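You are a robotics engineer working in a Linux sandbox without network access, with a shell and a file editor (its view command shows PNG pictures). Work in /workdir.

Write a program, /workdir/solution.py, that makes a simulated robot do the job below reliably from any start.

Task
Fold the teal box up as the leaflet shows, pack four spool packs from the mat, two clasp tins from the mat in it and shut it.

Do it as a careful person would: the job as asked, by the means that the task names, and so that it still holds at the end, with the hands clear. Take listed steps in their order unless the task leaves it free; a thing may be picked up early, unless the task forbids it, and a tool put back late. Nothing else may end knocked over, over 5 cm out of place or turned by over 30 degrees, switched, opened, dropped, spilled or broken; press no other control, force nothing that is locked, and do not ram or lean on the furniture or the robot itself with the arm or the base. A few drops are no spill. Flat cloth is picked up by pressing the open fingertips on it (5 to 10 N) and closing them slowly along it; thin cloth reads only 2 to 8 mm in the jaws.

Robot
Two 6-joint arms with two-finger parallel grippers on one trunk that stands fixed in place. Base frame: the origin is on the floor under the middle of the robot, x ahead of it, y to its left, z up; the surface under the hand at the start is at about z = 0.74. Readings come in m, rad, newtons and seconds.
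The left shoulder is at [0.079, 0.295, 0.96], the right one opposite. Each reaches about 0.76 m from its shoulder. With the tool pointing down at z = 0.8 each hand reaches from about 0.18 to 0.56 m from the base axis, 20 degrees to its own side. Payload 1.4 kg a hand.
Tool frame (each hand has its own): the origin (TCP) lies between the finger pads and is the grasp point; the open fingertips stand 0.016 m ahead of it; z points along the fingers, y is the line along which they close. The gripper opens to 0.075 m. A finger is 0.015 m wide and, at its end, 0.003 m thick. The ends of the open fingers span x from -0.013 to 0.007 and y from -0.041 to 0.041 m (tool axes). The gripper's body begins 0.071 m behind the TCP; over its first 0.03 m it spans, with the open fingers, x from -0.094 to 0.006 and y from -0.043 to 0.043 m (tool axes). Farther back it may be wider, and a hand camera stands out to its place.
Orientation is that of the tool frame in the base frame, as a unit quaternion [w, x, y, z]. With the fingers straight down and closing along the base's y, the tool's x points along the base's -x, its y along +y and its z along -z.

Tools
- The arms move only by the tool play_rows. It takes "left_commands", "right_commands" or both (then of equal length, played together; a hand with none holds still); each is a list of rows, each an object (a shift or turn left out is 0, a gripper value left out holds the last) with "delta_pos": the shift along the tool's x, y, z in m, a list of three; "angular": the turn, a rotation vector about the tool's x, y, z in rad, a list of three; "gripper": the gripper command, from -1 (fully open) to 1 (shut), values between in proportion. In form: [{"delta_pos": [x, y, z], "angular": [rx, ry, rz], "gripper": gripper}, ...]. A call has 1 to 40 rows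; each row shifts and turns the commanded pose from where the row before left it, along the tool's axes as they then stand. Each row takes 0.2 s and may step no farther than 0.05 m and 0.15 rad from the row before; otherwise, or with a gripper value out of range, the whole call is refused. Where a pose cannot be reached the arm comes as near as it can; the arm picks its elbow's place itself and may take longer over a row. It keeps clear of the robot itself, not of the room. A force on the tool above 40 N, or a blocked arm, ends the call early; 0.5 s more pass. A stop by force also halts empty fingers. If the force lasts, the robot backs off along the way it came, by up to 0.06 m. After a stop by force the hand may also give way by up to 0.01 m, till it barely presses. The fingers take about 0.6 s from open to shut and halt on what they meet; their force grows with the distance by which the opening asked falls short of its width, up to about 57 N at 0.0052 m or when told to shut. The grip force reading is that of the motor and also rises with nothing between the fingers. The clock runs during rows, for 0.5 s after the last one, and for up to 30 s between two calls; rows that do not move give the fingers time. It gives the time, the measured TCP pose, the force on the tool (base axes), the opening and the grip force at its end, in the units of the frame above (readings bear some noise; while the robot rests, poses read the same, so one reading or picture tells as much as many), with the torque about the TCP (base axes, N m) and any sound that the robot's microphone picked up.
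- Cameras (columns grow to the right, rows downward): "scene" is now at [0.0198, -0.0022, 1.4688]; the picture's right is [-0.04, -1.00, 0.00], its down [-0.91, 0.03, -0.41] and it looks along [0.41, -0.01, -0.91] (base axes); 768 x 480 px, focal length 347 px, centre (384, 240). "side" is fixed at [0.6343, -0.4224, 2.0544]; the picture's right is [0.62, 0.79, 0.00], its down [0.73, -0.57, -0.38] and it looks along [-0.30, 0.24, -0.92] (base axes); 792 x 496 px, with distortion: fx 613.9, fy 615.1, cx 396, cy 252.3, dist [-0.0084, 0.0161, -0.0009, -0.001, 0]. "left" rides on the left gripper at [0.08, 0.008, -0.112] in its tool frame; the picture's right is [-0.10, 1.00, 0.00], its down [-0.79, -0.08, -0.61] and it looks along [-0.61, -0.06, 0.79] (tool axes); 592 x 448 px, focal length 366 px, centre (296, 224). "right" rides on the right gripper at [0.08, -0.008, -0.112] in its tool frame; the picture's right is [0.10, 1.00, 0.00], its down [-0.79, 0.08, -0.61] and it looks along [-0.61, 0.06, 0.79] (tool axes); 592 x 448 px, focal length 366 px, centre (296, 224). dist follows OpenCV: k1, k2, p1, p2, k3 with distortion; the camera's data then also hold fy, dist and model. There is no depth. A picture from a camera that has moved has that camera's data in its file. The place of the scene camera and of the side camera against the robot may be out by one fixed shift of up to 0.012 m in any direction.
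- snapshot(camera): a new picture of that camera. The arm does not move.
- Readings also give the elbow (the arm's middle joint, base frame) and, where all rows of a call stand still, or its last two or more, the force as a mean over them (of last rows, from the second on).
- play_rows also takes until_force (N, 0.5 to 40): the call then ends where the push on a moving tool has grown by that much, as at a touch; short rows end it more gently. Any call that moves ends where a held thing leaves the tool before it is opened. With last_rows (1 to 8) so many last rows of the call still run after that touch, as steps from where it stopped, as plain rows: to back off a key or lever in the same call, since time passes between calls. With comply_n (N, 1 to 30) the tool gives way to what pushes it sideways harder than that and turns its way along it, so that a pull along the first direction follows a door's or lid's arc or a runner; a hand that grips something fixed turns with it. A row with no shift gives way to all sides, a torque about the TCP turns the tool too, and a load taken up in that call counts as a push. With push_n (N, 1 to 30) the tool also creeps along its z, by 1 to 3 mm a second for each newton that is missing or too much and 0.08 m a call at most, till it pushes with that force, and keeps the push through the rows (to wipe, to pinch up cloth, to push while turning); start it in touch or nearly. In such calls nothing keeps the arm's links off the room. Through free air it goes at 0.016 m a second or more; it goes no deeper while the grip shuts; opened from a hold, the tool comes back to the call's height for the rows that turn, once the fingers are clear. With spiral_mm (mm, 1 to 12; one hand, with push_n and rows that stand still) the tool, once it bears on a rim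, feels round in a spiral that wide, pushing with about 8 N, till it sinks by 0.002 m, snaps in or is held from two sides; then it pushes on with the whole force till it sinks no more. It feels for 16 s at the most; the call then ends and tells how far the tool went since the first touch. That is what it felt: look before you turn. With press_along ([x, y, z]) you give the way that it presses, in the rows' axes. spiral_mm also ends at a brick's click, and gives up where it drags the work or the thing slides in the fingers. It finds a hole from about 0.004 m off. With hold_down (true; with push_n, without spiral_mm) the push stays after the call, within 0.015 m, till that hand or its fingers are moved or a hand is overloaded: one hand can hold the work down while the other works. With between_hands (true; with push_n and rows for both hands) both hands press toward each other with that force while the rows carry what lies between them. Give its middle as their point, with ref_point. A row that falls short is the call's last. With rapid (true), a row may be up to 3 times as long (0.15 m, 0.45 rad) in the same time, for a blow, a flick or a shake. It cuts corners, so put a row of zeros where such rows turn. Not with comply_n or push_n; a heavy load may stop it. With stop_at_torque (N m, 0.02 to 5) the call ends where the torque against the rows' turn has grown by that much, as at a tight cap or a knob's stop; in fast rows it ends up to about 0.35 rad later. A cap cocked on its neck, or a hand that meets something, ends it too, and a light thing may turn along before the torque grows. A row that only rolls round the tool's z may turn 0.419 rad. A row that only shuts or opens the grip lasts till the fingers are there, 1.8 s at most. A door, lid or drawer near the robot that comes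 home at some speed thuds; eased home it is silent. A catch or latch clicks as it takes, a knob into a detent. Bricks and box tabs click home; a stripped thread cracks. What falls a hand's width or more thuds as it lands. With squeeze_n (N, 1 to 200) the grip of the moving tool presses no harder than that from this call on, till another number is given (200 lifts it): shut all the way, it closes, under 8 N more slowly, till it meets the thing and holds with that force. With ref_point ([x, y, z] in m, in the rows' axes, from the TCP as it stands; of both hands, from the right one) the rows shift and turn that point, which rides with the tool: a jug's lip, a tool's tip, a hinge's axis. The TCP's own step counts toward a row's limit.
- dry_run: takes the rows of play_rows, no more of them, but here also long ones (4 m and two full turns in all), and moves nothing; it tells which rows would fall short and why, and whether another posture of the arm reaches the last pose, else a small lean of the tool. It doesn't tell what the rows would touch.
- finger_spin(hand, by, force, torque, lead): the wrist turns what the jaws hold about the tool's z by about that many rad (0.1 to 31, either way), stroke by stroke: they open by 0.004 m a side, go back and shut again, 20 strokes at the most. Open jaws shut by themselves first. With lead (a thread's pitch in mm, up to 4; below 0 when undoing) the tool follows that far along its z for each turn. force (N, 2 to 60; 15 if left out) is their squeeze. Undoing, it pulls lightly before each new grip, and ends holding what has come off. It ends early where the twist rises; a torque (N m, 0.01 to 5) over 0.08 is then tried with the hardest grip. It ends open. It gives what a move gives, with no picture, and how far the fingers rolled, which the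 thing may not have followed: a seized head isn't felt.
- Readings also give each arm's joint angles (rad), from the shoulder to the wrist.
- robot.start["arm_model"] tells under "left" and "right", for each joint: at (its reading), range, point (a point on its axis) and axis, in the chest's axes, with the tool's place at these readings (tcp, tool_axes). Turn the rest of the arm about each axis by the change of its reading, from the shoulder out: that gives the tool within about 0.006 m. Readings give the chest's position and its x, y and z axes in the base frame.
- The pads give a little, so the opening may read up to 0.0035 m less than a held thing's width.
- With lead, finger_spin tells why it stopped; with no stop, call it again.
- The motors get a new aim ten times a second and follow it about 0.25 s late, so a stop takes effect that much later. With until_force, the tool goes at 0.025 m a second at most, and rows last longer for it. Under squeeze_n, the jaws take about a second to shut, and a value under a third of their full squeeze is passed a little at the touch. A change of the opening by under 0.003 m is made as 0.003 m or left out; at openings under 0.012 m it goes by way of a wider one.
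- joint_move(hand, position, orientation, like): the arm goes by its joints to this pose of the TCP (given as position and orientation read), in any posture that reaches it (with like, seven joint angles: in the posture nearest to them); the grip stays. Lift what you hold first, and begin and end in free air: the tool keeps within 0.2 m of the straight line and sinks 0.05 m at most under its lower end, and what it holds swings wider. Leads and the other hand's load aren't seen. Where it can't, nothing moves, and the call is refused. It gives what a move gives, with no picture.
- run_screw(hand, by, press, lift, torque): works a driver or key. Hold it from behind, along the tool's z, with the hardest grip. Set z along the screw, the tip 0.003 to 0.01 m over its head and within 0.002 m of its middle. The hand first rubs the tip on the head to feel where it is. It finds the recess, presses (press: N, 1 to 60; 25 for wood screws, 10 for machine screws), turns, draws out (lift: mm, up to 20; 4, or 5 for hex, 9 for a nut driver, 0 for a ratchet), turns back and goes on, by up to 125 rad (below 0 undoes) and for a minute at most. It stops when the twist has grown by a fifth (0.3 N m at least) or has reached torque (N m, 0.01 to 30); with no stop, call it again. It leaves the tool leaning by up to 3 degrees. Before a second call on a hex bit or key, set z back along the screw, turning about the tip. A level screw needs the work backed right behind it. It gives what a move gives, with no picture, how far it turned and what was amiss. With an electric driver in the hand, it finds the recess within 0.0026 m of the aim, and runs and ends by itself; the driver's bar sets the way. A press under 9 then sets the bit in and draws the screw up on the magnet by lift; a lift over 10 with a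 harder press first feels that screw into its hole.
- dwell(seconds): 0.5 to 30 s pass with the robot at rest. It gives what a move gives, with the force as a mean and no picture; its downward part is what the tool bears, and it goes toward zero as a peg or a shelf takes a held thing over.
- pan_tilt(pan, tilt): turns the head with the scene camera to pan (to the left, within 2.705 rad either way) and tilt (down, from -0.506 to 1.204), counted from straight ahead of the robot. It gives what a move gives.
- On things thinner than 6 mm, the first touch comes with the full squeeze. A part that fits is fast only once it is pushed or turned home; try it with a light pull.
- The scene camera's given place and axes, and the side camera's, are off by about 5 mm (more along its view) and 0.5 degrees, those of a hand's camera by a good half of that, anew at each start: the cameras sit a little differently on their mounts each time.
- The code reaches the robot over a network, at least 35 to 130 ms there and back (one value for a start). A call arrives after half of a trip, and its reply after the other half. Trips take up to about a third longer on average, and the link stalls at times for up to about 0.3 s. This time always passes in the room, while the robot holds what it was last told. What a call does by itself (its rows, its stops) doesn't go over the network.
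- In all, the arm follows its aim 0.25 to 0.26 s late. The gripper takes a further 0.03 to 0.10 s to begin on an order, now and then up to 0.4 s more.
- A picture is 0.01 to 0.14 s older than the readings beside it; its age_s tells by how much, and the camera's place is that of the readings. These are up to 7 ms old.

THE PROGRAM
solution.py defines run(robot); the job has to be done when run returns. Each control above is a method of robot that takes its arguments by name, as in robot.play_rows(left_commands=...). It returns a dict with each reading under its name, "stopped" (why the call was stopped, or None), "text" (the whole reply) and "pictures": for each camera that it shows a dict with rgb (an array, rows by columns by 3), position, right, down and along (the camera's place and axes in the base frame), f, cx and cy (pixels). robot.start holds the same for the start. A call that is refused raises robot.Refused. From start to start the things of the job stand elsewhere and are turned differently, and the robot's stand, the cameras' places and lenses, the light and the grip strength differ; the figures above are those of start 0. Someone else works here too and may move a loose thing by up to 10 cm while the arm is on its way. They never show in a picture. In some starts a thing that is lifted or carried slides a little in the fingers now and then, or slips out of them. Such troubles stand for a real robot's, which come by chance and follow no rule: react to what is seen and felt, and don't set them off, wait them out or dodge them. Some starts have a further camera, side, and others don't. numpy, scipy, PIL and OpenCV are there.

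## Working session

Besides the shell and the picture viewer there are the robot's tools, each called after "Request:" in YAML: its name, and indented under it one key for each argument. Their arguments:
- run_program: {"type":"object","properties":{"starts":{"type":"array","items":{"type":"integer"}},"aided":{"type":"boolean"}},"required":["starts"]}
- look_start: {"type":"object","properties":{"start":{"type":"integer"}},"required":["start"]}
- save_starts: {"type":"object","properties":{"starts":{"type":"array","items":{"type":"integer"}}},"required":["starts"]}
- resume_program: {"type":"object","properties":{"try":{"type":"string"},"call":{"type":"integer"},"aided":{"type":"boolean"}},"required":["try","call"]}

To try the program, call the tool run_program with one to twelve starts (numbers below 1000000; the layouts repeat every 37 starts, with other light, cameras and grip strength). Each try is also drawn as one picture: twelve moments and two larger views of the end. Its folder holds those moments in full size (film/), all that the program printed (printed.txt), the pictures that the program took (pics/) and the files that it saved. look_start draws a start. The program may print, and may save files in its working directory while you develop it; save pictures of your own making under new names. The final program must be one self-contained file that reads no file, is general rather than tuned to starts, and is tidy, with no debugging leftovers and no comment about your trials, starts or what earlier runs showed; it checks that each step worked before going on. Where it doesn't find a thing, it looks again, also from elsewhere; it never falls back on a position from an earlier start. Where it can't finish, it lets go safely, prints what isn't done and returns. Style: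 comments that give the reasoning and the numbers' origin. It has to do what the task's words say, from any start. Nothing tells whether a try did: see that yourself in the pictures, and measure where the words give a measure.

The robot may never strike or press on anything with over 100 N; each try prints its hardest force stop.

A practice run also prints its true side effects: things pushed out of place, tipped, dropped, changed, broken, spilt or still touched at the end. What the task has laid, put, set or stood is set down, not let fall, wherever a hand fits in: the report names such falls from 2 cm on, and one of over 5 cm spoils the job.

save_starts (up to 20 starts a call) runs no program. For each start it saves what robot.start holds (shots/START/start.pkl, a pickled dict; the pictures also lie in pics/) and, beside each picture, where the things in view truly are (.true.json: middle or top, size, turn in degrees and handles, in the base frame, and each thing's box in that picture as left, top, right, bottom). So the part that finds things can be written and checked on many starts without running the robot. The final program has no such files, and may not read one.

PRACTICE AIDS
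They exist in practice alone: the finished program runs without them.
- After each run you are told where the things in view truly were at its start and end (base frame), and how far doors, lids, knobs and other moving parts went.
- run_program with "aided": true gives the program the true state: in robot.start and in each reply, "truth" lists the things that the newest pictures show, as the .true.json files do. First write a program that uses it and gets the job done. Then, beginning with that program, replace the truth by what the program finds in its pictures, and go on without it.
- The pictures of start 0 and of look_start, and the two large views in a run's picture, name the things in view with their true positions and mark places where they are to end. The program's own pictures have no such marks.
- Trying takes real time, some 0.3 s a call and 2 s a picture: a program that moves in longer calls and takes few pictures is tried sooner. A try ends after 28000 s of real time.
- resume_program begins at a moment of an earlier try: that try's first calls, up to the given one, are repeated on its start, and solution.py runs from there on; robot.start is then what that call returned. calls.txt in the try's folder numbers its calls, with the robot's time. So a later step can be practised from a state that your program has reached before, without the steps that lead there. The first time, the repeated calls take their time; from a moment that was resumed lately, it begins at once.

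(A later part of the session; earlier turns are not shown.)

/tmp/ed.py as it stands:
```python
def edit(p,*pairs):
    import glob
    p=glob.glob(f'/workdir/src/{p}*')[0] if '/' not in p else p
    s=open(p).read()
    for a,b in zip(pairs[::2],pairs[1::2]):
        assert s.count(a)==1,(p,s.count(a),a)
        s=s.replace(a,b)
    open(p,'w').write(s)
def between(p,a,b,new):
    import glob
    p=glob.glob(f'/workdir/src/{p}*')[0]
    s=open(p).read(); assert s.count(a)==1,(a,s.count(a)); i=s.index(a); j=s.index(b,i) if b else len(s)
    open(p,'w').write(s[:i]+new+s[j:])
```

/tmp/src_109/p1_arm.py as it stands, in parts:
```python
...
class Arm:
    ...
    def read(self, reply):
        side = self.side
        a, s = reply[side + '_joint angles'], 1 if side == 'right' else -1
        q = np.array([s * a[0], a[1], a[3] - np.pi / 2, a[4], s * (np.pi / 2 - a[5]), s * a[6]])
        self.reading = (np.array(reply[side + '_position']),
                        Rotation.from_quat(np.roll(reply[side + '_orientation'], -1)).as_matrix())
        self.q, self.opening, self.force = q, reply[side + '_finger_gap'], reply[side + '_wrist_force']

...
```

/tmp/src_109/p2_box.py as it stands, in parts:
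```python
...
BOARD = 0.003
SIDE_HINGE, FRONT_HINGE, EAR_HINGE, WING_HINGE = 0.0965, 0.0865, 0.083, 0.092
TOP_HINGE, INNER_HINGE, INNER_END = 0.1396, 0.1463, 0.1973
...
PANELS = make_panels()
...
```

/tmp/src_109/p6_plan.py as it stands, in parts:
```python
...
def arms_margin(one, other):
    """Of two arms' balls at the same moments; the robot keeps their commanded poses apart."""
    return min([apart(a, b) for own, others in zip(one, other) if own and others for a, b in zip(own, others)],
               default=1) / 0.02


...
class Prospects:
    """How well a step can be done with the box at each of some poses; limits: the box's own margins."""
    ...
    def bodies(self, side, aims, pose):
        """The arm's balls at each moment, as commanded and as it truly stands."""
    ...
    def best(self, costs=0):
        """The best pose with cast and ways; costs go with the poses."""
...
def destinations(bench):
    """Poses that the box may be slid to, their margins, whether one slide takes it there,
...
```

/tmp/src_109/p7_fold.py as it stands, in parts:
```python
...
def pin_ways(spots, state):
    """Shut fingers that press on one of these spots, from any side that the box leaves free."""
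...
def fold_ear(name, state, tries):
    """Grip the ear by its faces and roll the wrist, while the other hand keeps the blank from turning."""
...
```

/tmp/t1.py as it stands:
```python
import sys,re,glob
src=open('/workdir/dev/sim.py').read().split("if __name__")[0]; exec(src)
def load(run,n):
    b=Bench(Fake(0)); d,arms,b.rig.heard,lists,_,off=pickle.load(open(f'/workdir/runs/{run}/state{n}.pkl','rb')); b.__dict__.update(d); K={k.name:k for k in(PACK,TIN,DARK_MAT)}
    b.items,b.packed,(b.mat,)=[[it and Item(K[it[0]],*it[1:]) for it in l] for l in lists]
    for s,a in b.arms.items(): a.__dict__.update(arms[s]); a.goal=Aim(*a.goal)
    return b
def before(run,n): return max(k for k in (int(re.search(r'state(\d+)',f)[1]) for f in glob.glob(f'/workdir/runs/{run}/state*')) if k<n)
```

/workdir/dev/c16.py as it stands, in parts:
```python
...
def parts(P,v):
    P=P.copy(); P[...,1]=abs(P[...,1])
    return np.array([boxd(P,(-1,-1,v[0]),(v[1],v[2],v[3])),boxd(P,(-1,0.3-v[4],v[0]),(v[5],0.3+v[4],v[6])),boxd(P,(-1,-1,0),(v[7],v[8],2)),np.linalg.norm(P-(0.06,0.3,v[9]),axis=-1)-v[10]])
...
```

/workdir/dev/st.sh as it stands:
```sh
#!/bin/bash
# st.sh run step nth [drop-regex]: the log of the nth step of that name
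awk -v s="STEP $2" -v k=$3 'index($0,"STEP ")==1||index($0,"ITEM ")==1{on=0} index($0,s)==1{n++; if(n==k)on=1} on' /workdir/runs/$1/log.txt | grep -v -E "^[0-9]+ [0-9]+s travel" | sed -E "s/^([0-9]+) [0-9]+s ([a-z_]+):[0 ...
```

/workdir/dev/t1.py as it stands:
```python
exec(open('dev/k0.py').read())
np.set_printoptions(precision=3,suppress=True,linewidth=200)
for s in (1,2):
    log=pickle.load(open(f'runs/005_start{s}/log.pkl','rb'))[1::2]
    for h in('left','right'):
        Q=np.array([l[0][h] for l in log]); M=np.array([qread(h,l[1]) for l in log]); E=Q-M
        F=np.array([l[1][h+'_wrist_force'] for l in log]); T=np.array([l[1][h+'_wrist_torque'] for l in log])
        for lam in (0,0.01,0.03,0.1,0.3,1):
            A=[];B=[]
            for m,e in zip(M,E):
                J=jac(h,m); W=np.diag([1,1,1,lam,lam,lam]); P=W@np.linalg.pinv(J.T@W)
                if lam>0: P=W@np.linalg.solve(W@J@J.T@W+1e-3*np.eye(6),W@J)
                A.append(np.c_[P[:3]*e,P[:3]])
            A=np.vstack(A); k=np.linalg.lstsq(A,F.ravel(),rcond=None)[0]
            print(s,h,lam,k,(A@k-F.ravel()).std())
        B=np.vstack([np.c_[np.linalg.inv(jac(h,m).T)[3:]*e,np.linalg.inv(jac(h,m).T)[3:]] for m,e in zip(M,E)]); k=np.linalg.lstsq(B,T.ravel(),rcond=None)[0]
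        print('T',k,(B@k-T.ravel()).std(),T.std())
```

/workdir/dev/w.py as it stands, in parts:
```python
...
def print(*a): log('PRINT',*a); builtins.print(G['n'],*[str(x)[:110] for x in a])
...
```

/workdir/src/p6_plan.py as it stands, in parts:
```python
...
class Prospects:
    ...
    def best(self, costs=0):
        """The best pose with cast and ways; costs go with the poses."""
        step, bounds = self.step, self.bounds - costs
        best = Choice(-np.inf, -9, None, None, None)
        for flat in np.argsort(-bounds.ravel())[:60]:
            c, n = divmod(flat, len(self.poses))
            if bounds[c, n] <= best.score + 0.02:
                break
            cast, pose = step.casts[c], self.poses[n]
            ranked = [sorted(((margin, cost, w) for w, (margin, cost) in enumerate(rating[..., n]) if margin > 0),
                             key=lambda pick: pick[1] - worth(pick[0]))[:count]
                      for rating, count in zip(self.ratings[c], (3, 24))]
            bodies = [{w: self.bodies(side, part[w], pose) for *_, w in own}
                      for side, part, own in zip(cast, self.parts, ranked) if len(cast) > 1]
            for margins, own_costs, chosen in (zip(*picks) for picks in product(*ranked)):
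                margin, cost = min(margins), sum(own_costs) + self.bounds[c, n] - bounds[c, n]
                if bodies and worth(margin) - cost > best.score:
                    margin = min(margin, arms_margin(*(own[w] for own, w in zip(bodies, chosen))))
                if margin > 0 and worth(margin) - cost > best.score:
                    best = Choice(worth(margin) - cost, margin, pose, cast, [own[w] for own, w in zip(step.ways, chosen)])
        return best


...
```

```bash
cd /workdir && cat > /tmp/t21.py <<'EOF'
exec(open('/tmp/t1.py').read())
import time
b=load('109_start103',291)
step=fold_ear('far front ear', b.box, 0)
poses,room,direct,grips=destinations(b)
P=Prospects(b,step,poses,room+0.3)
bd=P.bounds.max(axis=0)
print((bd>0).sum(), (P.bounds>0).sum(axis=1))
t=time.time()
for r,n in enumerate(np.argsort(-bd)[:200]):
    if bd[n]<-1: break
    costs=np.full(len(poses),np.inf); costs[n]=0
    c=P.best(costs)
    if c.cast or r%20==0: print(r,np.round(poses[n],3), np.round(P.bounds[:,n],2), round(c.score,2), round(c.margin,2), c.cast and (c.ways[0][:3], np.round(c.ways[1].spot.p,3), np.round(c.ways[1].spot.R[:,2],2)))
print(time.time()-t)
EOF
python3 /tmp/t21.py; grep -n "def apart" -A14 src/p1_arm.py; grep -n "def arm_balls" -A22 src/p1_arm.py
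```

```text
91 [91  0]
0 [ 0.457 -0.265 24.   ] [ 1.1 -inf] -inf -9 None
20 [ 0.427 -0.29  24.   ] [1.02 -inf] -inf -9 None
40 [ 0.427 -0.29   8.   ] [0.93 -inf] -inf -9 None
60 [ 0.427 -0.365 -8.   ] [0.47 -inf] 0.28 0.47 ((0.0, 1, 0), array([-0.055,  0.175,  0.003]), array([ 0.25, -0.43, -0.87]))
61 [ 0.442 -0.315  0.   ] [0.45 -inf] 0.4 0.5 ((0.0, 1, 0), array([-0.055,  0.175,  0.003]), array([ 0.25, -0.43, -0.87]))
66 [ 0.442 -0.34   0.   ] [0.35 -inf] 0.35 0.5 ((0.0, 1, 0), array([-0.055,  0.175,  0.003]), array([ 0.25, -0.43, -0.87]))
68 [ 0.442 -0.365  0.   ] [ 0.3 -inf] 0.3 0.5 ((0.0, 1, 0), array([-0.055,  0.175,  0.003]), array([ 0.25, -0.43, -0.87]))
70 [ 0.442 -0.365 -8.   ] [0.27 -inf] 0.06 0.27 ((0.0, 1, 0), array([-0.055,  0.175,  0.003]), array([ 0.25, -0.43, -0.87]))
72 [ 0.457 -0.315  8.   ] [0.21 -inf] -0.05 0.06 ((0.0, 1, 0), array([-0.055,  0.175,  0.003]), array([ 0.25, -0.43, -0.87]))
80 [ 0.427 -0.29  32.   ] [0.15 -inf] -inf -9 None
83 [ 0.442 -0.29   0.   ] [0.13 -inf] 0.08 0.13 ((0.0, 1, 0), array([-0.055,  0.175,  0.003]), array([ 0.25, -0.43, -0.87]))
87 [ 0.442 -0.34  -8.   ] [0.07 -inf] 0.01 0.06 ((0.0, 1, 0), array([-0.055,  0.175,  0.003]), array([ 0.5 , -0.  , -0.87]))
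89 [ 0.427 -0.34  -8.   ] [0.05 -inf] -0.0 0.05 ((0.0, 1, 0), array([-0.055,  0.175,  0.003]), array([ 0.5 , -0.  , -0.87]))
91 [ 0.457 -0.34   8.   ] [-0.1 -inf] -0.1 0.06 ((0.0, 1, 0), array([-0.055,  0.175,  0.003]), array([ 0.25, -0.43, -0.87]))
93 [ 0.457 -0.365  8.   ] [-0.15  -inf] -0.15 0.06 ((0.0, 1, 0), array([-0.055,  0.175,  0.003]), array([ 0.25, -0.43, -0.87]))
4.667213439941406
152:def apart(one, other):
153-    """Room between two sets of balls."""
154-    return (cdist(one[0], other[0]) - one[1][:, None] - other[1]).min()
155-
156-
157-class Arm:
158-    """One arm: where its fingertips truly are, and the rows that bring them to an aim."""
159-
160-    def __init__(self, side, reply):
161-        self.side = side
162-        # Found by calibration: joint offsets, a shift of the hand, turn and shift of its camera.
163-        self.errors = np.zeros(15)
164-        self.read(reply)
165-        self.gap = self.opening
166-        self.settle()
143:def arm_balls(side, q, gap):
144-    """Centres and radii of balls round hand and forearm."""
145-    p, R, joints, axes = forward(side, q)
146-    hand = np.vstack([PALM, FINGER + (0, gap / 2, 0, 0), FINGER - (0, gap / 2, 0, 0)])
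147-    arm = np.vstack([rod(joints[3], joints[4], 0.041), rod(joints[2], joints[3], 0.047), np.r_[joints[3], 0.053],
148-                     rod(joints[4] - axes[4] * 0.009, joints[4] + axes[4] * 0.065, 0.034)])
149-    return np.vstack([p + hand[:, :3] @ R.T, arm[:, :3]]), np.r_[hand[:, 3], arm[:, 3]]
150-
151-
152-def apart(one, other):
153-    """Room between two sets of balls."""
154-    return (cdist(one[0], other[0]) - one[1][:, None] - other[1]).min()
155-
156-
157-class Arm:
158-    """One arm: where its fingertips truly are, and the rows that bring them to an aim."""
159-
160-    def __init__(self, side, reply):
161-        self.side = side
162-        # Found by calibration: joint offsets, a shift of the hand, turn and shift of its camera.
163-        self.errors = np.zeros(15)
164-        self.read(reply)
165-        self.gap = self.opening
```

```bash
cd /workdir && cat > /tmp/t21.py <<'EOF'
exec(open('/tmp/t1.py').read())
import time
b=load('109_start103',291)
step=fold_ear('far front ear', b.box, 0)
poses,room,direct,grips=destinations(b)
print(PANELS['inner wall'].outline, INNER_END, TOP_HINGE, INNER_HINGE, FRONT_HINGE, SIDE_HINGE)
for label,spots in (('same',[(x, y, BOARD) for x in (-0.055, 0.055) for y in (0.175, 0.12)]),('more',[(-0.07,0.185,BOARD),(-0.07,0.15,BOARD)])):
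    st=step._replace(ways=[step.ways[0],pin_ways(spots,b.box)])
    P=Prospects(b,st,poses,room+0.3)
    bd=P.bounds.max(axis=0)
    print(label,len(st.ways[1]))
    for r,n in enumerate(np.argsort(-bd)[:120]):
        if bd[n]<0: break
        c=0; cast=st.casts[0]; pose=poses[n]
        best=(-9,)
        for w0,(m0,c0) in enumerate(P.ratings[0][0][...,n]):
            if m0<=0: continue
            b0=P.bodies(cast[0],P.parts[0][w0],pose)
            for w1,(m1,c1) in enumerate(P.ratings[0][1][...,n]):
                if m1<=0: continue
                m=min(m0,m1,arms_margin(b0,P.bodies(cast[1],P.parts[1][w1],pose)))
                best=max(best,(m,w0,w1,m0,m1))
        if best[0]>0.2: print(r,np.round(pose,3),np.round(best,2),st.ways[0][best[1]][:3],np.round(st.ways[1][best[2]].spot.p,3),np.round(st.ways[1][best[2]].spot.R[:,2],2))
EOF
python3 /tmp/t21.py
```

```text
[[ 0.093  0.146]
 [ 0.091  0.197]
 [-0.091  0.197]
 [-0.093  0.146]] 0.1973 0.1396 0.1463 0.0865 0.0965
same 44
80 [ 0.427 -0.365 -8.   ] [0.47 0.   5.   0.47 0.72] (0.0, 1, 0) [-0.055  0.175  0.003] [ 0.25 -0.43 -0.87]
81 [ 0.442 -0.315  0.   ] [0.5  0.   5.   0.54 0.5 ] (0.0, 1, 0) [-0.055  0.175  0.003] [ 0.25 -0.43 -0.87]
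86 [ 0.442 -0.34   0.   ] [0.5  0.   5.   0.95 0.5 ] (0.0, 1, 0) [-0.055  0.175  0.003] [ 0.25 -0.43 -0.87]
88 [ 0.442 -0.365  0.   ] [0.5  0.   5.   1.37 0.5 ] (0.0, 1, 0) [-0.055  0.175  0.003] [ 0.25 -0.43 -0.87]
90 [ 0.442 -0.365 -8.   ] [0.27 0.   5.   0.27 0.53] (0.0, 1, 0) [-0.055  0.175  0.003] [ 0.25 -0.43 -0.87]
more 24
0 [ 0.427 -0.365 -8.   ] [0.32 0.   7.   0.47 0.32] (0.0, 1, 0) [-0.07   0.185  0.003] [ 0.5  -0.   -0.87]
1 [ 0.442 -0.365 -8.   ] [0.27 0.   5.   0.27 1.07] (0.0, 1, 0) [-0.07   0.185  0.003] [ 0.25 -0.43 -0.87]
2 [ 0.427 -0.39  -8.   ] [0.32 0.   5.   0.72 0.32] (0.0, 1, 0) [-0.07   0.185  0.003] [ 0.25 -0.43 -0.87]
3 [ 0.442 -0.39  -8.   ] [0.29 0.   5.   0.29 0.3 ] (0.0, 1, 0) [-0.07   0.185  0.003] [ 0.25 -0.43 -0.87]
```

```bash
cd /workdir && exec 2>&1; python3 - <<'EOF'
exec(open('/tmp/ed.py').read())
edit('p6','for flat in np.argsort(-bounds.ravel())[:60]:','for flat in np.argsort(-bounds.ravel())[:400]:')
EOF
for s in 99 86 104; do echo == $s; W=170 dev/st.sh 109_start$s "inner wall" 1 | sed -n '1,34p' | grep -v "brace" ; done
```

```text
== 99
STEP inner wall m=2.25 s=1.15 l-1,20/r-1,24 FW=90 wt=83 iw=97
337 L(-2 88 55) e(-2 -1 1) g74.9/0 F(-6 5 4) [401 -164 0] FW=47 wt=57
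338 L(4 66 83) e(4 -10 14) g74.9/0 F(0 4 -5) [401 -164 0] FW=90 wt=56
339 L(-4 68 67) e(-4 2 -5) g74.9/0 F(-5 8 3) [401 -164 0] FW=84 wt=56
340 L(1 91 48) e(1 17 -7) g56.9/52 F(-2 10 10) [403 -170 -1] FW=43 wt=94 iw=10
341 L(0 84 49) e(0 12 0) g56.6/52 F(-7 19 10) [405 -173 -2] FW=46 wt=95 iw=11
342 L(2 77 48) e(2 7 6) g56.4/50 F(-5 13 8) [405 -173 -2] FW=54 wt=96 iw=11
343 L(2 75 45) e(2 6 9) g56.2/49 F(-6 10 12) [405 -173 -2] FW=56 wt=98 iw=14
344 lag65/18 L(3 69 44) e(3 -0 13) g45.4/55 F(-6 8 12) [405 -173 -2] FW=68 wt=-5 iw=122
345 lag68/19 L(2 67 43) e(2 -5 16) g45.4/55 F(-5 11 12) [405 -173 -2] FW=71 wt=-6 iw=124
348 squeeze_home lag72/25 L(7 41 44) e(7 -31 29) g45.4/54 F(-5 9 7) [410 -199 -3] FW=72 wt=-6 iw=124
349 squeeze_home lag77/27 L(10 25 47) e(10 -47 36) g45.6/56 F(-6 9 9) [413 -212 -2 T1] FW=74 wt=-6 iw=124
350 squeeze_home lag75/25 L(13 -10 49) e(13 -46 38) g45.8/56 F(-6 11 7) [418 -245 -1 T3] FW=76 wt=-7 iw=123
351 squeeze_home lag59/22 L(13 -10 47) e(13 -49 36) g45.8/56 F(8 -8 7) [418 -245 -1 T1] FW=78 wt=-7 iw=123
352 squeeze_home lag60/22 L(13 -9 45) e(13 -50 34) g46.1/56 F(7 -10 5) [417 -244 -1] FW=78 wt=-7 iw=123
353 squeeze_home lag58/22 L(14 -9 44) e(14 -52 33) g46.1/57 F(7 -10 4) [417 -244 -1] FW=79 wt=-7 iw=123
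PRINT inner wall: the left hand cannot reach [ 0.405 -0.151  0.752]
354 back_off lag56/21 L(5 28 28) e(-8 37 -16) g74.9/0 F(-4 8 -0) [417 -245 0] FW=52 wt=9 iw=74
355 back_off lag63/24 L(-18 43 56) e(-17 44 -34) g74.9/0 F(5 -5 -2) [417 -245 0] FW=52 wt=9 iw=74
356 back_off L(-14 30 122) e(-9 28 -27) g74.9/0 F(-3 6 0) [417 -245 0] FW=52 wt=9 iw=74
362 LOOK [420 -247 -0] FW=47 wt=76 iw=4 | err [2 -1 -1] FW=-5 wt=67 iw=-71 
== 86
STEP inner wall m=1.69 s=1.10 l-1,20/r-1,24 FW=90 wt=83 iw=97
411 L(-2 90 53) e(-2 -0 1) g75.0/0 F(-5 5 3) [432 -157 8] FW=47 wt=53
412 L(2 66 82) e(2 -11 13) g75.0/0 F(-2 6 -4) [432 -157 8] FW=90 wt=53
413 L(-2 68 69) e(-2 2 -3) g75.0/0 F(-5 8 3) [432 -157 8] FW=84 wt=53
414    ! stopped in row 5 (left hand): the held thing left the tool; the commanded pose is now the measured one None
415 L(4 66 76) e(4 -8 20) g46.5/1 F(-1 6 8) R(-77 -36 5) e(-2 -1 5) g52.6/0 F(-4 -0 21) [433 -160 6] FW=91 wt=53
416 L(3 60 74) e(3 -12 26) g46.0/0 F(-4 16 14) [434 -162 6] FW=91 wt=67
417 lag88/24 L(3 58 70) e(3 -13 28) g42.3/0 F(-5 12 17) [434 -162 6] FW=91 wt=72
418 lag118/33 L(3 56 68) e(3 -13 31) g42.3/0 F(-5 9 21) [434 -162 6] FW=91 wt=72
419 lag120/33 L(3 57 64) e(3 -12 33) g38.6/0 F(-5 9 22) [434 -162 6] FW=91 wt=72
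420 lag113/29 L(3 59 62) e(3 -13 35) g31.4/0 F(-5 9 23) [434 -162 6] FW=91 wt=73
423 squeeze_home lag78/18 L(6 58 59) e(6 -14 43) g28.5/0 F(-7 9 15) [437 -165 6] FW=91 wt=74 iw=3
424 squeeze_home lag73/13 L(5 59 57) e(5 -13 46) g28.6/1 F(-7 11 16) [437 -165 6] FW=91 wt=75 iw=8
425 squeeze_home lag70/13 L(13 51 56) e(13 -11 45) g21.1/2 F(-6 14 15) [447 -175 6] FW=91 wt=82 iw=5
426 squeeze_home L(14 52 58) e(14 -13 47) g16.4/2 F(4 -7 13) [448 -176 6] FW=91 wt=84 iw=4
427 squeeze_home L(15 53 58) e(15 -14 47) g12.6/1 F(3 -6 12) [448 -176 6] FW=91 wt=84 iw=3
428 squeeze_home L(15 55 58) e(15 -14 47) g9.5/1 F(4 -8 13) [448 -176 6] FW=91 wt=85 iw=3
429 squeeze_home L(17 43 55) e(17 -7 39) g15.8/1 F(-1 6 10) [457 -192 6] FW=91 wt=85 iw=2
430 squeeze_home L(21 39 55) e(21 -16 44) g0.0/5 F(2 -3 14) [457 -193 6] FW=91 wt=97 iw=4
PRINT inner wall: the left hand cannot reach [ 0.436 -0.135  0.752]
431 back_off L(22 44 56) e(1 6 1) g55.4/1 F(-4 8 4) [458 -193 6] FW=57 wt=83 iw=3
432 back_off lag79/16 L(-5 59 54) e(-9 18 -47) g55.3/0 F(2 0 -4) [449 -202 8] FW=41 wt=56
435 LOOK [456 -214 7] FW=41 wt=63 iw=-9 | err [2 -0 -1] wt=8 iw=-11 
== 104
STEP inner wall m=1.05 s=1.01 l-1,20/r-1,24 FW=90 wt=83 iw=97
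339 L(-2 89 53) e(-2 0 -1) g75.1/0 F(-6 6 4) [429 -153 0] FW=48 wt=56
340 L(-0 66 80) e(-0 -11 11) g75.1/0 F(-0 5 -6) [429 -153 0] FW=90 wt=56
341 L(-3 66 69) e(-3 -0 -3) g75.1/0 F(-7 8 3) [429 -153 0] FW=87 wt=56
342 L(-2 73 60) e(-2 -1 4) g46.3/1 F(-0 3 4) [430 -154 -1] FW=90 wt=56
343 L(-2 69 52) e(-2 -3 4) g46.3/1 F(-7 10 6) [430 -154 -1] FW=90 wt=66 iw=2
344 L(-2 68 43) e(-2 -2 1) g43.4/1 F(-5 8 5) [430 -154 -1] FW=90 wt=86 iw=6
345 lag64/20 L(-3 69 34) e(-3 -0 -2) g40.1/2 F(-4 4 8) [430 -154 -1] FW=90 wt=98 iw=14
346 lag64/20 L(-3 69 30) e(-3 -1 -1) g37.4/2 F(-6 7 8) [430 -154 -1] FW=90 wt=98 iw=25
347 L(-6 72 18) e(-6 0 -8) g31.9/1 F(-5 5 5) [430 -154 -1] FW=90 wt=97 iw=52
350 squeeze_home L(-8 74 13) e(-8 2 -2) g29.2/2 F(-9 9 5) [430 -152 0] FW=90 wt=98 iw=56
351 squeeze_home L(-6 73 9) e(-6 1 -2) g29.2/1 F(-9 10 5) [431 -153 -1] FW=90 wt=97 iw=58
352    ! stopped in row 5 (left hand): the held thing left the tool; the commanded pose is now the measured one None
353 squeeze_home L(-1 76 8) e(-1 -1 -3) g21.4/0 F(0 2 3) R(-205 -362 260) e(-2 -2 1) g75.1/0 F(1 0 -2) [435 -159 -2] FW=89 wt=74 iw=98
354    ! stopped in row 4 (left hand): the held thing left the tool; the commanded pose is now the measured one None
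355 squeeze_home L(-0 77 9) e(-0 -3 -2) g15.7/9 F(9 -11 0) R(-205 -362 260) e(-2 -2 2) g75.1/0 F(1 -1 -4) [435 -156 -1] FW=89 wt=73 iw=100
356    ! stopped in row 3 (left hand): the held thing left the tool; the commanded pose is now the measured one None
357 squeeze_home L(-1 78 9) e(-1 -4 -2) g10.6/9 F(7 -11 -0) R(-205 -362 261) e(-2 -2 2) g75.1/0 F(1 -1 -3) [435 -158 -1] FW=90 wt=70 iw=108
358    ! stopped in row 3 (left hand): the held thing left the tool; the commanded pose is now the measured one None
359    ! stopped in row 1 (left hand): the held thing left the tool; the commanded pose is now the measured one None
360    ! stopped in row 1 (left hand): the held thing left the tool; the commanded pose is now the measured one None
361    ! stopped in row 2 (left hand): the held thing left the tool; the commanded pose is now the measured one None
361 squeeze_home L(-2 84 5) e(0 0 0) g9.2/10 F(-1 1 -0) R(-206 -362 261) e(0 0 0) g75.1/0 F(-1 -0 -0) [436 -153 -1] FW=90 wt=70 iw=110
PRINT inner wall: stopped in row 2 (left hand): the held thing left the tool; the commanded pose is now the measured one
362 back_off L(-3 82 5) e(-1 -1 0) g63.9/0 F(-0 0 -1) [436 -153 -1] FW=90 wt=70 iw=109
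363 back_off L(-18 85 48) e(-2 1 -4) g63.9/0 F(6 -6 -2) [436 -153 -1] FW=90 wt=70 iw=109
364 back_off L(-17 84 113) e(2 0 1) g63.9/0 F(1 1 -4) [436 -153 -1] FW=90 wt=70 iw=109
367 LOOK [429 -143 -1] FW=88 wt=83 iw=97 | err [1 0 -0] FW=-2 wt=13 iw=-12 
```

```bash
cd /workdir && cat dev/w.py | head -120
```

```text
# ---- development wrapper (never part of the final program)
import pickle,sys,time,glob,traceback,builtins
np.set_printoptions(precision=3,suppress=True,linewidth=250)
RESUME=None; STOP=None; FIRST=None; CAP=4200
LOGF=open('log.txt','a'); G={'n':0,'stage':0,'last':{},'t0':time.time(),'steps':[],'off':None,'known':{}}
def log(*a): builtins.print(*a,file=LOGF,flush=True)
def print(*a): log('PRINT',*a); builtins.print(G['n'],*[str(x)[:110] for x in a])
AB={'far wall':'fW','near wall':'nW','far front ear':'ffe','near front ear':'nfe','far back ear':'fbe','near back ear':'nbe','front wall':'FW','wall top':'wt','inner wall':'iw','back wall':'BW','lid':'lid','flap':'fl','far wing':'fg','near wing':'ng'}
def truth():
    T={t['name'][9:]:t for t in G['last'].get('truth',[]) if t['name'].startswith('teal box')}; s={}
    for k,t in T.items():
        if k=='': s.update(x=t['centre'][0],y=t['centre'][1],yaw=t['yaw']%360-180,tilt=t.get('tilt',0))
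        elif 'now' in t: s[k.replace('left side','far wall').replace('right side','near wall').replace('left','far').replace('right','near').replace('lid w','w').replace('lid f','f')]=t['now']
    for k,v in s.items(): G['known'][k]=v
    return {**{k:v for k,v in G['known'].items() if k in AB},**s}
def show(s):
    if not s: return ''
    return ('[%.0f %.0f %.0f%s] '%(s['x']*1e3,s['y']*1e3,s['yaw'],' T%d'%s['tilt'] if s.get('tilt') else '') if 'x' in s else '')+' '.join('%s=%.0f'%(a,s[k]) for k,a in AB.items() if abs(s.get(k,0))>1.5)
class Spy:
    def __init__(s,r): s.r=r; s.start=r.start; s.Refused=r.Refused; G['last']=r.start
    def __getattr__(s,k):
        def f(**kw):
            G['n']+=1
            try: r=getattr(s.r,k)(**kw)
            except s.Refused as e: log(G['n'],'REFUSED',k,str(e)[:200]); raise
            G['last']={**G['last'],**r}; truth()
            if r.get('stopped') or r.get('heard'): log(G['n'],'   !',r.get('stopped'),r.get('heard'))
            return r
        return f
def wrap(cls,name):
    def deco(g):
        f=getattr(cls,name); setattr(cls,name,lambda *a,**k:g(f,*a,**k))
    return deco
@wrap(Rig,'play')
def _(f,rig,steps,**o):
    fr=sys._getframe(2); names=[]
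    while fr and len(names)<2:
        if fr.f_code.co_name not in('<lambda>','_','go','swing','lead'): names.append('%s:%d'%(fr.f_code.co_name,fr.f_lineno))
        fr=fr.f_back
    try: f(rig,steps,**o)
    finally:
        b=G['bench']; out=[]; R=frame_of(b.box).R if b.box else np.eye(3)
        for side in steps:
            a=rig.arms[side]; p=a.pose().p; t=frame_of(b.box).local(p) if b.box else p
            lag=(np.linalg.norm(a.commanded[0]-a.reading[0])*1e3,np.linalg.norm(rotvec(a.commanded[1]@a.reading[1].T))*100)
            out.append(('lag%.0f/%.0f '%lag if lag[0]>60 or lag[1]>20 else '')+'%s(%s) e(%s) g%.1f/%.0f F(%s)'%(side[0].upper(),*(' '.join('%.0f'%x for x in v) for v in(t*1e3,(p-a.goal.p)@R*1e3)),a.opening*1e3,G['last'][side+'_gripper_force'],' '.join('%.0f'%x for x in np.array(G['last'][side+'_wrist_force'])@R)))
        log(G['n'],'%.0fs'%G['last'].get('clock',0),'<'.join(names),*out,show(truth()) if not names[0].startswith('travel') else '')
def save(b):
    d={k:v for k,v in b.__dict__.items() if k not in('robot','rig','arms','items','packed','mat','misses')}
    flat=lambda it:it and (it.kind.name,)+tuple(it[1:])
    arms={s:{k:(tuple(v) if isinstance(v,Aim) else v) for k,v in a.__dict__.items()} for s,a in b.arms.items()}
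    pickle.dump((d,arms,b.rig.heard,[list(map(flat,l)) for l in(b.items,b.packed,[b.mat])],G['stage'],G['off']),open('state%d.pkl'%G['n'],'wb'))
def restore(b,file):
    d,arms,b.rig.heard,lists,G['stage'],G['off']=pickle.load(open(file,'rb')); b.__dict__.update(d); K={k.name:k for k in(PACK,TIN,DARK_MAT)}
    b.items,b.packed,(b.mat,)=[[it and Item(K[it[0]],*it[1:]) for it in l] for l in lists]
    for s,a in b.arms.items(): a.__dict__.update(arms[s]); a.goal=Aim(*a.goal)
@wrap(Bench,'look')
def _(f,b,expected=None):
    t0=time.time(); before=b.box; v=f(b,expected); T=truth(); d={}
    if 'x' in T:
        if G['off'] is None: G['off']={k:b.box[k]-T[k] for k in('x','y','yaw')}
        d={k:b.box[k]-T[k]-G['off'].get(k,0) for k in T if k in b.box}
    log(G['n'],'LOOK',show(b.box),'| err',show(d),'| items',len(b.items),len(b.packed),'ov %.2f'%v.overlap(b.box)[0],'%.0fs/%.0fs'%(time.time()-t0,time.time()-G['t0']))
    if b.packed or G['stage']==7:
        log('   est',[(i.kind.name[0],round(i.x*1e3),round(i.y*1e3),round(i.yaw)) for i in b.items])
        if 'x' in T: log('   true',[(t['name'][0],*(round(float(x)*1e3) for x in frame_of(T).local(np.array([*t['centre'][:2],t['foot_top_z'][0]]))),round((t['yaw']-T['yaw']+90)%180-90),t.get('tilt')) for t in G['last']['truth'] if t['name'] in('spool pack','clasp tin')])
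    pickle.dump((b.box,T,G['off'],dict(before=before,expected=expected,png=cv2.imencode('.png',v.rgb)[1],known=cv2.imencode('.png',v.known.astype(np.uint8))[1],f=v.f,centre=v.centre,place=v.place,axes=v.axes)),open('look%d.pkl'%G['n'],'wb')); save(b); return v
@wrap(Bench,'calibrate')
def _(f,b,arm):
    r=f(b,arm); log('CAL',arm.side,r,np.degrees(arm.errors[:6]).round(1),(arm.errors[6:9]*1e3).round(1)); return r
def perform(b,step,choice,wary,f=perform):
    if time.time()-G['t0']>CAP: raise GiveUp('time cap')
    log('STEP',step.name,'m=%.2f s=%.2f'%(choice.margin,choice.score),'/'.join('%s%+d,%d'%(c[0],w.flip,w.lean) for c,w in zip(choice.cast,choice.ways)),show(step.leaves))
    r=f(b,step,choice,wary); G['steps'].append(AB.get(step.name,step.name[0])+('%.0f'%b.box[step.name] if step.name in b.box else '')); return r
def move_item(b,t,wary,f=move_item):
    if time.time()-G['t0']>CAP+300: raise GiveUp('time cap')
    log('ITEM',t.start.item.kind.name,t.side,t.lean,'s=%.2f'%t.score,np.array(t.start.item[1:]),t.start.heading,'->',np.array(t.end.item[1:]),t.end.heading); G['steps'].append('i'+t.side[0]); f(b,t,wary)
SABOTAGE=()
@wrap(Crease,'jaws')
def _(f,c,inner,outer,*a,**k):
    fr=sys._getframe(2)
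    if G.get('sab') and fr.f_code.co_name=='on_flap' and not any(s.startswith('lid') for s in G['steps']): outer=np.add(inner,0.055*ray(-10)); a=a[:1]
    return f(c,inner,outer,*a,**k)
def run(robot):
    G['bench']=b=Bench(Spy(robot)); key=round(robot.start['left_position'][0]*1e4); G['sab']=key in SABOTAGE; log('KEY',key,G['sab'])
    if RESUME:
        key=(round(robot.start['clock'])); 
        for run_,n in RESUME:
            restore(b,glob.glob(f'/workdir/runs/{run_}*/state{n}.pkl')[0]); G['n']=n
    try:
        for G['stage'] in range(G['stage'] if FIRST is None else FIRST,len(STAGES) if STOP is None else STOP):
            log('STAGE',STAGES[G['stage']].__name__); STAGES[G['stage']](b)
        print('DONE')
    except (GiveUp,Setback,robot.Refused) as reason:
        b.back_off(); print(f'Not done: {reason}.')
    except Exception:
        log(traceback.format_exc()); builtins.print(traceback.format_exc()[-400:])
    log('STEPS',*G['steps']); builtins.print(*G['steps'],'|',show(b.box),'%.0fs'%(time.time()-G['t0']))
```

```bash
cd /workdir && for s in 78 107 90 110; do echo == $s; W=125 dev/st.sh 109_start$s "inner wall" 1 | grep -v "brace\|back_off" | sed -E 's/ R\([^)]*\) e\([^)]*\) g[^ ]* F\([^)]*\)//; s/\(left hand\): the held thing left the tool; the commanded pose is now the measured one/HELD/; s/squeeze_home/sq/' | tail -n +8 ; done; grep -h "^STEPS" runs/109_*/log.txt | sed -E 's/.* w0?[a-z]*[0-9]+ (d |c )?FW/FW/' | cut -c1-60
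```

```text
== 78
346 lag70/22 L(-3 71 35) e(-3 2 -1) g40.8/2 F(-3 7 10) [390 -194 6] FW=90 wt=98 iw=18
347 lag70/22 L(-4 70 30) e(-4 1 -1) g37.2/2 F(-4 8 9) [390 -194 6] FW=90 wt=99 iw=31
348    ! stopped in row 3 HELD None
349    ! stopped in row 3 HELD None
350 L(-3 71 23) e(-3 -1 -3) g31.5/2 F(1 0 8) [390 -194 6] FW=90 wt=98 iw=46
353 sq L(-5 72 19) e(-5 -0 4) g27.6/2 F(-4 10 6) [390 -194 6] FW=90 wt=98 iw=55
354 sq L(-3 70 13) e(-3 -2 3) g28.5/2 F(-5 12 5) [390 -195 6] FW=90 wt=98 iw=58
355 sq L(-1 62 13) e(-1 -12 2) g23.1/18 F(-3 11 3) [394 -207 7] FW=89 wt=93 iw=68
356 sq L(1 61 16) e(1 -15 5) g18.3/15 F(6 -12 2) [395 -209 6] FW=89 wt=80 iw=87
357 sq L(1 63 16) e(1 -16 5) g13.5/15 F(3 -5 1) [395 -210 6] FW=89 wt=72 iw=101
358 sq L(2 64 15) e(2 -16 4) g11.4/23 F(6 -14 2) [395 -209 6] FW=90 wt=70 iw=106
359 sq L(-1 58 23) e(-1 -2 7) g15.6/0 F(-1 4 -2) [393 -218 7] FW=90 wt=70 iw=106
360 sq L(-3 59 22) e(-3 -5 11) g8.7/26 F(-6 15 7) [393 -218 7 T1] FW=90 wt=72 iw=108
361 sq L(-4 54 32) e(-4 -1 2) g15.9/0 F(0 2 -3) [394 -221 7] FW=90 wt=70 iw=109
362 sq L(-5 56 30) e(-5 -4 5) g8.7/28 F(-3 3 4) [394 -221 7] FW=90 wt=70 iw=110
363 sq L(2 44 34) e(2 -7 18) g15.6/0 F(-5 12 -1) [398 -230 6] FW=90 wt=70 iw=109
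364 sq L(1 47 32) e(1 -9 21) g8.7/40 F(0 -2 11) [398 -230 6 T2] FW=90 wt=70 iw=110
PRINT inner wall: the left hand cannot reach [ 0.382 -0.151  0.752]
369 LOOK [391 -226 7] FW=49 wt=63 iw=68 | err [1 0 -1] FW=-4 wt=9 iw=6 
== 107
339 lag69/21 L(-1 73 34) e(-1 4 -3) g41.2/2 F(-3 6 8) [385 -197 7] FW=90 wt=98 iw=23
340 lag69/22 L(-2 70 29) e(-2 0 -2) g38.6/1 F(-2 5 8) [385 -197 7] FW=90 wt=98 iw=30
341 L(-1 72 22) e(-1 0 -5) g31.9/2 F(-2 7 6) [385 -197 7] FW=90 wt=98 iw=48
344 sq L(-3 78 14) e(-3 6 -1) g29.1/1 F(-5 11 5) [384 -192 7] FW=89 wt=97 iw=58
345 sq L(-0 73 13) e(-0 1 2) g29.1/2 F(-4 12 5) [387 -196 7] FW=89 wt=97 iw=59
346 sq L(1 66 13) e(1 -11 2) g23.2/23 F(-5 12 3) [391 -206 7] FW=89 wt=92 iw=70
347 sq L(4 64 15) e(4 -15 4) g18.6/23 F(6 -11 1) [392 -208 7] FW=89 wt=81 iw=87
348    ! stopped in row 3 HELD None
349 sq L(3 70 14) e(3 -11 3) g12.0/8 F(5 -10 -0) [392 -206 8] FW=90 w
350 sq L(2 72 14) e(2 -11 3) g10.6/17 F(6 -14 2) [391 -205 8] FW=90 wt=70 iw=107
351 sq L(3 64 23) e(3 -3 7) g15.8/0 F(-1 5 -3) [391 -211 8] FW=90 wt=70 iw=107
352 sq L(2 68 21) e(2 -4 10) g8.7/27 F(-7 10 6) [390 -212 8 T1] FW=90 wt=71 iw=109
353 sq L(2 63 31) e(2 -1 1) g15.8/0 F(0 1 -4) [392 -214 8] FW=90 wt=70 iw=107
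354 sq L(-0 68 30) e(-0 -0 5) g8.7/22 F(-1 -0 6) [390 -212 8] FW=90 wt=70 iw=110
355 sq L(4 59 29) e(4 -4 13) g14.4/5 F(-0 3 -2) [394 -216 7 T1] FW=89 wt=75 iw=96
356 sq L(3 61 25) e(3 -6 14) g9.3/30 F(-7 13 6) [394 -217 8] FW=90 wt=70 iw=109
357 sq L(3 58 30) e(3 1 -0) g16.5/0 F(1 -0 -4) [395 -222 8] FW=90 wt=70 iw=109
358 sq L(2 64 29) e(2 2 4) g8.9/18 F(-4 5 4) [394 -216 8] FW=90 wt=74 iw=106
PRINT inner wall: the left hand cannot reach [ 0.378 -0.131  0.842]
363 LOOK [394 -213 7] FW=89 wt=83 iw=97 | err [1 -0 0] wt=8 iw=-7 
== 90
342 lag63/20 L(-2 71 33) e(-2 2 -3) g40.7/2 F(-4 4 8) [468 -118 7] FW=90 wt=98 iw=20
343 lag64/20 L(-1 69 31) e(-1 -1 -0) g38.1/1 F(-4 5 8) [468 -118 7] FW=90 wt=98 iw=25
344 L(-2 70 28) e(-2 -2 2) g31.7/2 F(-6 6 8) [468 -118 7] FW=90 wt=98 iw=37
347    ! stopped in row 3 HELD None
348 sq L(1 68 20) e(1 -4 5) g28.7/1 F(-4 5 5) [472 -120 7] FW=89 wt=
349 sq L(1 68 17) e(1 -3 6) g28.8/1 F(-8 10 6) [472 -120 7] FW=89 wt=97 iw=56
350 sq L(2 69 17) e(2 -3 6) g22.8/14 F(-7 13 5) [473 -122 7] FW=89 wt=97 iw=63
351 sq L(1 68 19) e(1 -7 8) g20.4/29 F(5 -5 2) [473 -123 7] FW=89 wt=89 iw=74
352 sq L(4 67 19) e(4 -10 8) g15.9/29 F(8 -10 3) [474 -127 7] FW=89 wt=78 iw=91
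353 sq L(4 68 19) e(4 -10 8) g13.0/24 F(6 -9 2) [474 -128 7] FW=89 wt=72 iw=101
354 sq L(2 65 19) e(2 1 3) g15.7/0 F(-2 5 -4) [476 -132 8] FW=90 wt=79 iw=100
355 sq L(-0 68 18) e(-0 -1 7) g8.8/34 F(-1 -1 8) [475 -131 8] FW=90 wt=80 iw=100
356 sq L(0 66 27) e(0 3 -3) g15.8/0 F(1 1 -4) [475 -131 8] FW=90 wt=80 iw=99
357    ! None click, click
357 sq L(-2 69 26) e(-2 1 1) g9.0/27 F(-5 5 5) [474 -130 8] FW=90 wt=81 iw=100
358 sq L(0 69 96) e(0 1 -6) g65.0/0 F(-3 3 -2) [474 -130 8] FW=90 wt=80 iw=99
361 LOOK [469 -130 8] FW=87 wt=83 iw=97 | err [2 -1 -0] FW=-2 wt=2 iw=-2 
STAGE crease_lid
== 110
377 lag67/21 L(-2 71 34) e(-2 2 -2) g41.3/2 F(-5 6 9) [378 -189 -1] FW=90 wt=98 iw=17
378 lag67/21 L(-3 69 30) e(-3 -0 -1) g37.4/2 F(-4 6 8) [379 -189 -1] FW=90 wt=98 iw=27
379 L(-2 71 26) e(-2 -1 -0) g30.4/3 F(-5 6 9) [379 -189 -1] FW=90 wt=98 iw=43
382 sq L(-2 74 16) e(-2 1 1) g27.3/2 F(-5 9 5) [379 -188 -1] FW=90 wt=98 iw=57
383 sq L(0 73 12) e(0 1 1) g28.0/2 F(-7 11 5) [380 -189 -1] FW=90 wt=98 iw=59
384 sq L(1 70 12) e(1 -6 1) g23.1/17 F(-7 11 3) [381 -194 -2] FW=89 wt=92 iw=70
385    ! stopped in row 4 HELD None
386 sq L(0 78 9) e(0 -1 -2) g16.4/0 F(5 -8 -1) [383 -195 -1] FW=90 w
387 sq L(-1 80 7) e(-1 -1 -4) g12.3/0 F(7 -10 0) [382 -190 -1] FW=90 wt=70 iw=108
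388 sq L(-0 80 8) e(-0 -3 -3) g10.5/9 F(7 -12 0) [383 -190 -1] FW=90 wt=70 iw=109
389 sq L(-2 77 16) e(-2 2 -0) g16.4/0 F(3 -2 -5) [383 -192 -1] FW=90 wt=70 iw=109
390 sq L(-3 79 15) e(-3 -1 4) g8.8/26 F(-3 1 7) [383 -193 0] FW=90 wt=72 iw=108
391 sq L(-1 76 29) e(-1 1 -1) g15.7/0 F(2 1 -5) [383 -194 0] FW=90 wt=76 iw=104
392 sq L(-2 79 28) e(-2 -0 3) g8.8/29 F(-4 3 5) [383 -193 0] FW=90 wt=77 iw=103
393 sq L(1 75 20) e(1 0 4) g16.4/0 F(-1 3 -4) [383 -193 0] FW=90 wt=77 iw=102
394 sq L(-2 79 18) e(-2 -0 7) g8.8/39 F(-0 -2 8) [382 -194 0] FW=90 wt=78 iw=102
395 sq L(-2 74 27) e(-2 0 -3) g15.7/0 F(1 1 -4) [382 -195 0] FW=90 wt=78 iw=101
396 sq L(-4 78 26) e(-4 -0 1) g8.8/31 F(-6 3 5) [381 -194 0] FW=90 wt=79 iw=101
397 sq L(2 78 103) e(2 -0 1) g64.4/0 F(-1 0 -4) [381 -194 0] FW=90 wt=79 iw=100
400 LOOK [375 -197 -1] FW=89 wt=83 iw=97 | err [-0 -0 -0] wt=4 iw=-3 
FW51 c iw97 c ng11 ng25 c fg9 fg21 fg89 fg93 c ng87 c fl5 fl
FW49 c iw97 t ng-0 ng5 ng20 fg9 fg26 fg89 c ng84 fl21 ng89 f
STEPS d fW2 fW4 d fW4 fW6 d fW8 fW21 fW87 c nW10 nW26 nW85 c
FW52 c iw97 t t iw97 c t c t fg7 fg25 fg88 fg92 c ng7 ng23 c
FW46 c iw97 t ng13 ng27 c fg12 fg28 fg90 c ng84 ng87 fl9 fl2
FW46 c iw97 t ng1 ng3 fg8 fg22 fg90 ng20 c ng83 c fl17 fl63 
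FW53 c iw68 c iw97 t ng7 ng24 fg9 fg26 fg89 c ng83 ng83 c fg
FW45 FW49 c iw-9 c FW52 iw97 t c ng11 ng26 c fg10 fg25 fg89 
FW51 c iw97 c ng9 ng23 c fg9 fg20 fg90 c ng83 c c fl17 fl28 
FW51 c iw97 ng9 ng9 ng24 c fg11 fg25 fg91 c ng86 c fl16 fl26
FW50 c iw97 c ng12 ng25 c fg8 fg16 fg26 fg89 fg92 c ng85 c f
FW50 c iw4 c iw17 iw12 iw15 c iw8 iw6 c iw94 iw89 iw104 c iw
```

```bash
cd /workdir && sed -n 166,335p src/p1_arm.py
```

```text
        self.settle()

    def read(self, reply):
        side = self.side
        a, s = reply[side + '_joint angles'], 1 if side == 'right' else -1
        q = np.array([s * a[0], a[1], a[3] - np.pi / 2, a[4], s * (np.pi / 2 - a[5]), s * a[6]])
        self.reading = (np.array(reply[side + '_position']),
                        Rotation.from_quat(np.roll(reply[side + '_orientation'], -1)).as_matrix())
        self.q, self.opening, self.force = q, reply[side + '_finger_gap'], reply[side + '_wrist_force']

    def settle(self):
        """At the start and after a stop, the commanded pose is the measured one."""
        self.commanded = self.reading
        self.q_wanted, self.q_sent = self.q.copy(), self.q.copy()
        self.heading, self.push = np.zeros(6), NO_PUSH
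        self.goal = self.pose()

    def true_angles(self, q, errors=None):
        errors = self.errors if errors is None else errors
        q = q + errors[:6] + SAG * gravity(self.side, q)
        J = jacobian(self.side, q)
        return q + J.T @ np.linalg.solve(J @ J.T + np.eye(6) * 1e-4, wrench(errors[6:9]))

    def tips_at(self, q, errors=None):
        p, R = forward(self.side, self.true_angles(q, errors))[:2]
        return Aim(p + R[:, 2] * TIP, R)

    def links(self):
        """The read angles less what play and flex take: the links trail the motors."""
        lag = self.q_sent - self.q
        return self.q - PLAY * np.tanh(lag / 0.005) - FLEX * STIFFNESS * lag

    def pose(self):
        return self.tips_at(self.links())._replace(gap=self.opening)

    def lens_at(self, q, errors=None):
        """Place and axes of the hand camera."""
        errors = self.errors if errors is None else errors
        p, R = self.tips_at(q, errors)[:2]
        return (p + R @ (LENS_PLACE[self.side] + errors[12:] - UP * TIP),
                R @ LENS_AXES[self.side] @ spin(errors[9:12]))

    def rough(self, p, R):
        """Joint angles for arrays of fingertip poses, good enough for planning."""
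        return inverse(self.side, p - self.errors[6:9] - R[..., 2] * TIP, R) - self.errors[:6] - SAG * 0.5

    def solve(self, aim):
        q = self.rough(aim.p, aim.R)
        if joint_slack(q) < -0.1:
            raise Setback(f'the {self.side} hand cannot reach {aim.p.round(3)}')
        for _ in range(2):
            p, R = self.tips_at(q)[:2]
            miss = wrench(aim.p - p, rotvec(aim.R @ R.T))
            q = q + np.linalg.solve(jacobian(self.side, q + self.errors[:6], TIP), miss)
        return np.clip(q, Q_LOW, Q_HIGH)

    def row(self, q, gap, push):
        """The next row: the wanted angles, plus the friction band, plus the springs' wind-up."""
        side = self.side
        windup = strain(side, self.true_angles(q), push)[0] if push.any() else np.zeros(6)
        self.heading = np.clip(self.heading + (q - self.q_wanted) / 0.003, -1, 1)
        self.q_wanted, self.gap, self.push = q, gap, push
        weight = gravity(side, q)
        band = (BAND + BAND_PER_LOAD * abs(weight - windup * STIFFNESS)) * self.heading
        if push.any():  # the friction is read as force too, and the sum has to stay well short of the 40 N stop
            friction = np.linalg.solve(jacobian(side, q).T, band * STIFFNESS)[:3]
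            band *= next((k for k in (1, 0.8, 0.6, 0.4, 0.2) if np.linalg.norm(push[:3] + friction * k) < 31), 0)
        beyond = band * (1 + FLEX * STIFFNESS) + PLAY * self.heading - DROOP * weight + windup
        self.q_sent = np.clip(q + beyond, Q_LOW, Q_HIGH)
        (p0, R0), (p, R) = self.commanded, forward(side, self.q_sent)[:2]
        shift, twist = R0.T @ (p - p0), rotvec(R0.T @ R)
        excess = max(1, np.linalg.norm(shift) / 0.0495, np.linalg.norm(twist) / 0.148)  # a row's limits
        shift, twist = (shift / excess).round(4), (twist / excess).round(4)
        self.commanded = (p0 + R0 @ shift, R0 @ spin(twist))
        return {'delta_pos': shift.tolist(), 'angular': twist.tolist(),
                'gripper': float(np.clip(1 - 2 * gap / WIDE, -1, 1))}

    def steps(self, aims, speed, turning, closing):
        """Straight lines through the aims, as one (angles, opening, push) a row."""
        last, steps = self.goal._replace(gap=self.gap, push=self.push), []
        for aim in aims:
            aim = aim._replace(gap=last.gap if aim.gap is None else aim.gap)
            twist = rotvec(last.R.T @ aim.R)
            # A push is built up gently, by 3 N and an eighth of the lag allowed a row at most.
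            more = aim.push - last.push
            rows = max(np.linalg.norm(aim.p - last.p) / speed, np.linalg.norm(twist) / turning, 1,
                       abs(aim.gap - last.gap) / closing, np.linalg.norm(more[:3]) / 3,
                       strain(self.side, self.q_wanted, more)[1] * 8)
            for k in np.linspace(0, 1, int(np.ceil(rows - 1e-6)) + 1)[1:]:
                q = self.solve(Aim(last.p + (aim.p - last.p) * k, last.R @ spin(twist * k)))
                steps.append((q, last.gap + (aim.gap - last.gap) * k, last.push + (aim.push - last.push) * k))
            last = aim
        return steps + steps[-1:], last


class Rig:
    """Both arms and the calls that move them."""

    def __init__(self, robot):
        self.robot, self.heard = robot, ''
        self.arms = {side: Arm(side, robot.start) for side in SIDES}

    def take(self, reply):
        for arm in self.arms.values():
            arm.read(reply)
        self.heard += str(reply.get('heard') or '')

    def play(self, steps, carrying=False, **options):
        """Play each arm's steps together; the shorter list holds its last one."""
        done, count, lost = 0, max(map(len, steps.values())), 0
        while done < count:
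            rows = {side + '_commands': [self.arms[side].row(*own[min(k, len(own) - 1)])
                                         for k in range(done, min(count, done + 40))] for side, own in steps.items()}
            reply = self.robot.play_rows(**rows, **options)
            self.take(reply)
            stopped = str(reply['stopped'] or '')
            pushing = any(arm.push.any() for arm in self.arms.values())
            if lost < 3 and ('held thing' in stopped and not carrying or 'blocked' in stopped and pushing):
                # Card that gives way in the jaws is reported like a lost thing, a soft arm that pushes like a
                # blocked one. The stop takes the push off both hands: wind them up again and go on from that row.
                for side, arm in self.arms.items():
                    arm.commanded = arm.reading
                    steps.setdefault(side, [(arm.q_wanted, arm.gap, arm.push)])
                done = min(count - 1, done + next((int(w) for w in stopped.split() if w.isdigit()), 1))
                count, lost = max(count, done + 3), lost + 1
                continue
            if stopped:
                for arm in self.arms.values():
                    arm.settle()
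                raise Setback(stopped)
            short = [key for key in reply if 'out of reach' in key]
            if short:
                for side, arm in self.arms.items():
                    arm.settle()
                    self.sync(side)
                raise Setback(f'{short[0]}: {reply[short[0]]}')
            done += 40

    def go(self, aims, speed=0.015, turning=0.09, closing=0.006, **options):
        """Take each named hand straight through its aims; the rates are per row (0.2 s)."""
        plans = {side: self.arms[side].steps(own, speed, turning, closing) for side, own in aims.items()}
        for side, (_, last) in plans.items():
            self.arms[side].goal = last
        self.play({side: steps for side, (steps, _) in plans.items()}, **options)

    def swing(self, routes, gap=None):
        """Take each named arm by its joints through a list of postures."""
        steps = {}
        for side, route in routes.items():
            arm = self.arms[side]
            last, steps[side] = arm.q_wanted, []
            for q in route:
                move = np.linalg.norm((jacobian(side, (q + last) / 2) @ (q - last)).reshape(2, 3), axis=1)
                count = int(max(move[0] / 0.025, move[1] / 0.09, abs(q - last).max() / 0.12)) + 2
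                steps[side] += [(between, arm.gap if gap is None else gap, NO_PUSH)
                                for between in np.linspace(last, q, count + 1)[1:]]
                last = q
            steps[side].append(steps[side][-1])
            arm.goal = arm.tips_at(last)
        self.play(steps)

    def sync(self, side):
        """Rows are relative, so small errors add up; a joint move sets the command outright."""
        p, R = self.arms[side].commanded
        quaternion = np.roll(Rotation.from_matrix(R).as_quat(), 1)
        try:
            self.take(self.robot.joint_move(hand=side, position=p.tolist(), orientation=quaternion.tolist()))
        except self.robot.Refused:
            pass  # the command stays as the rows left it
```

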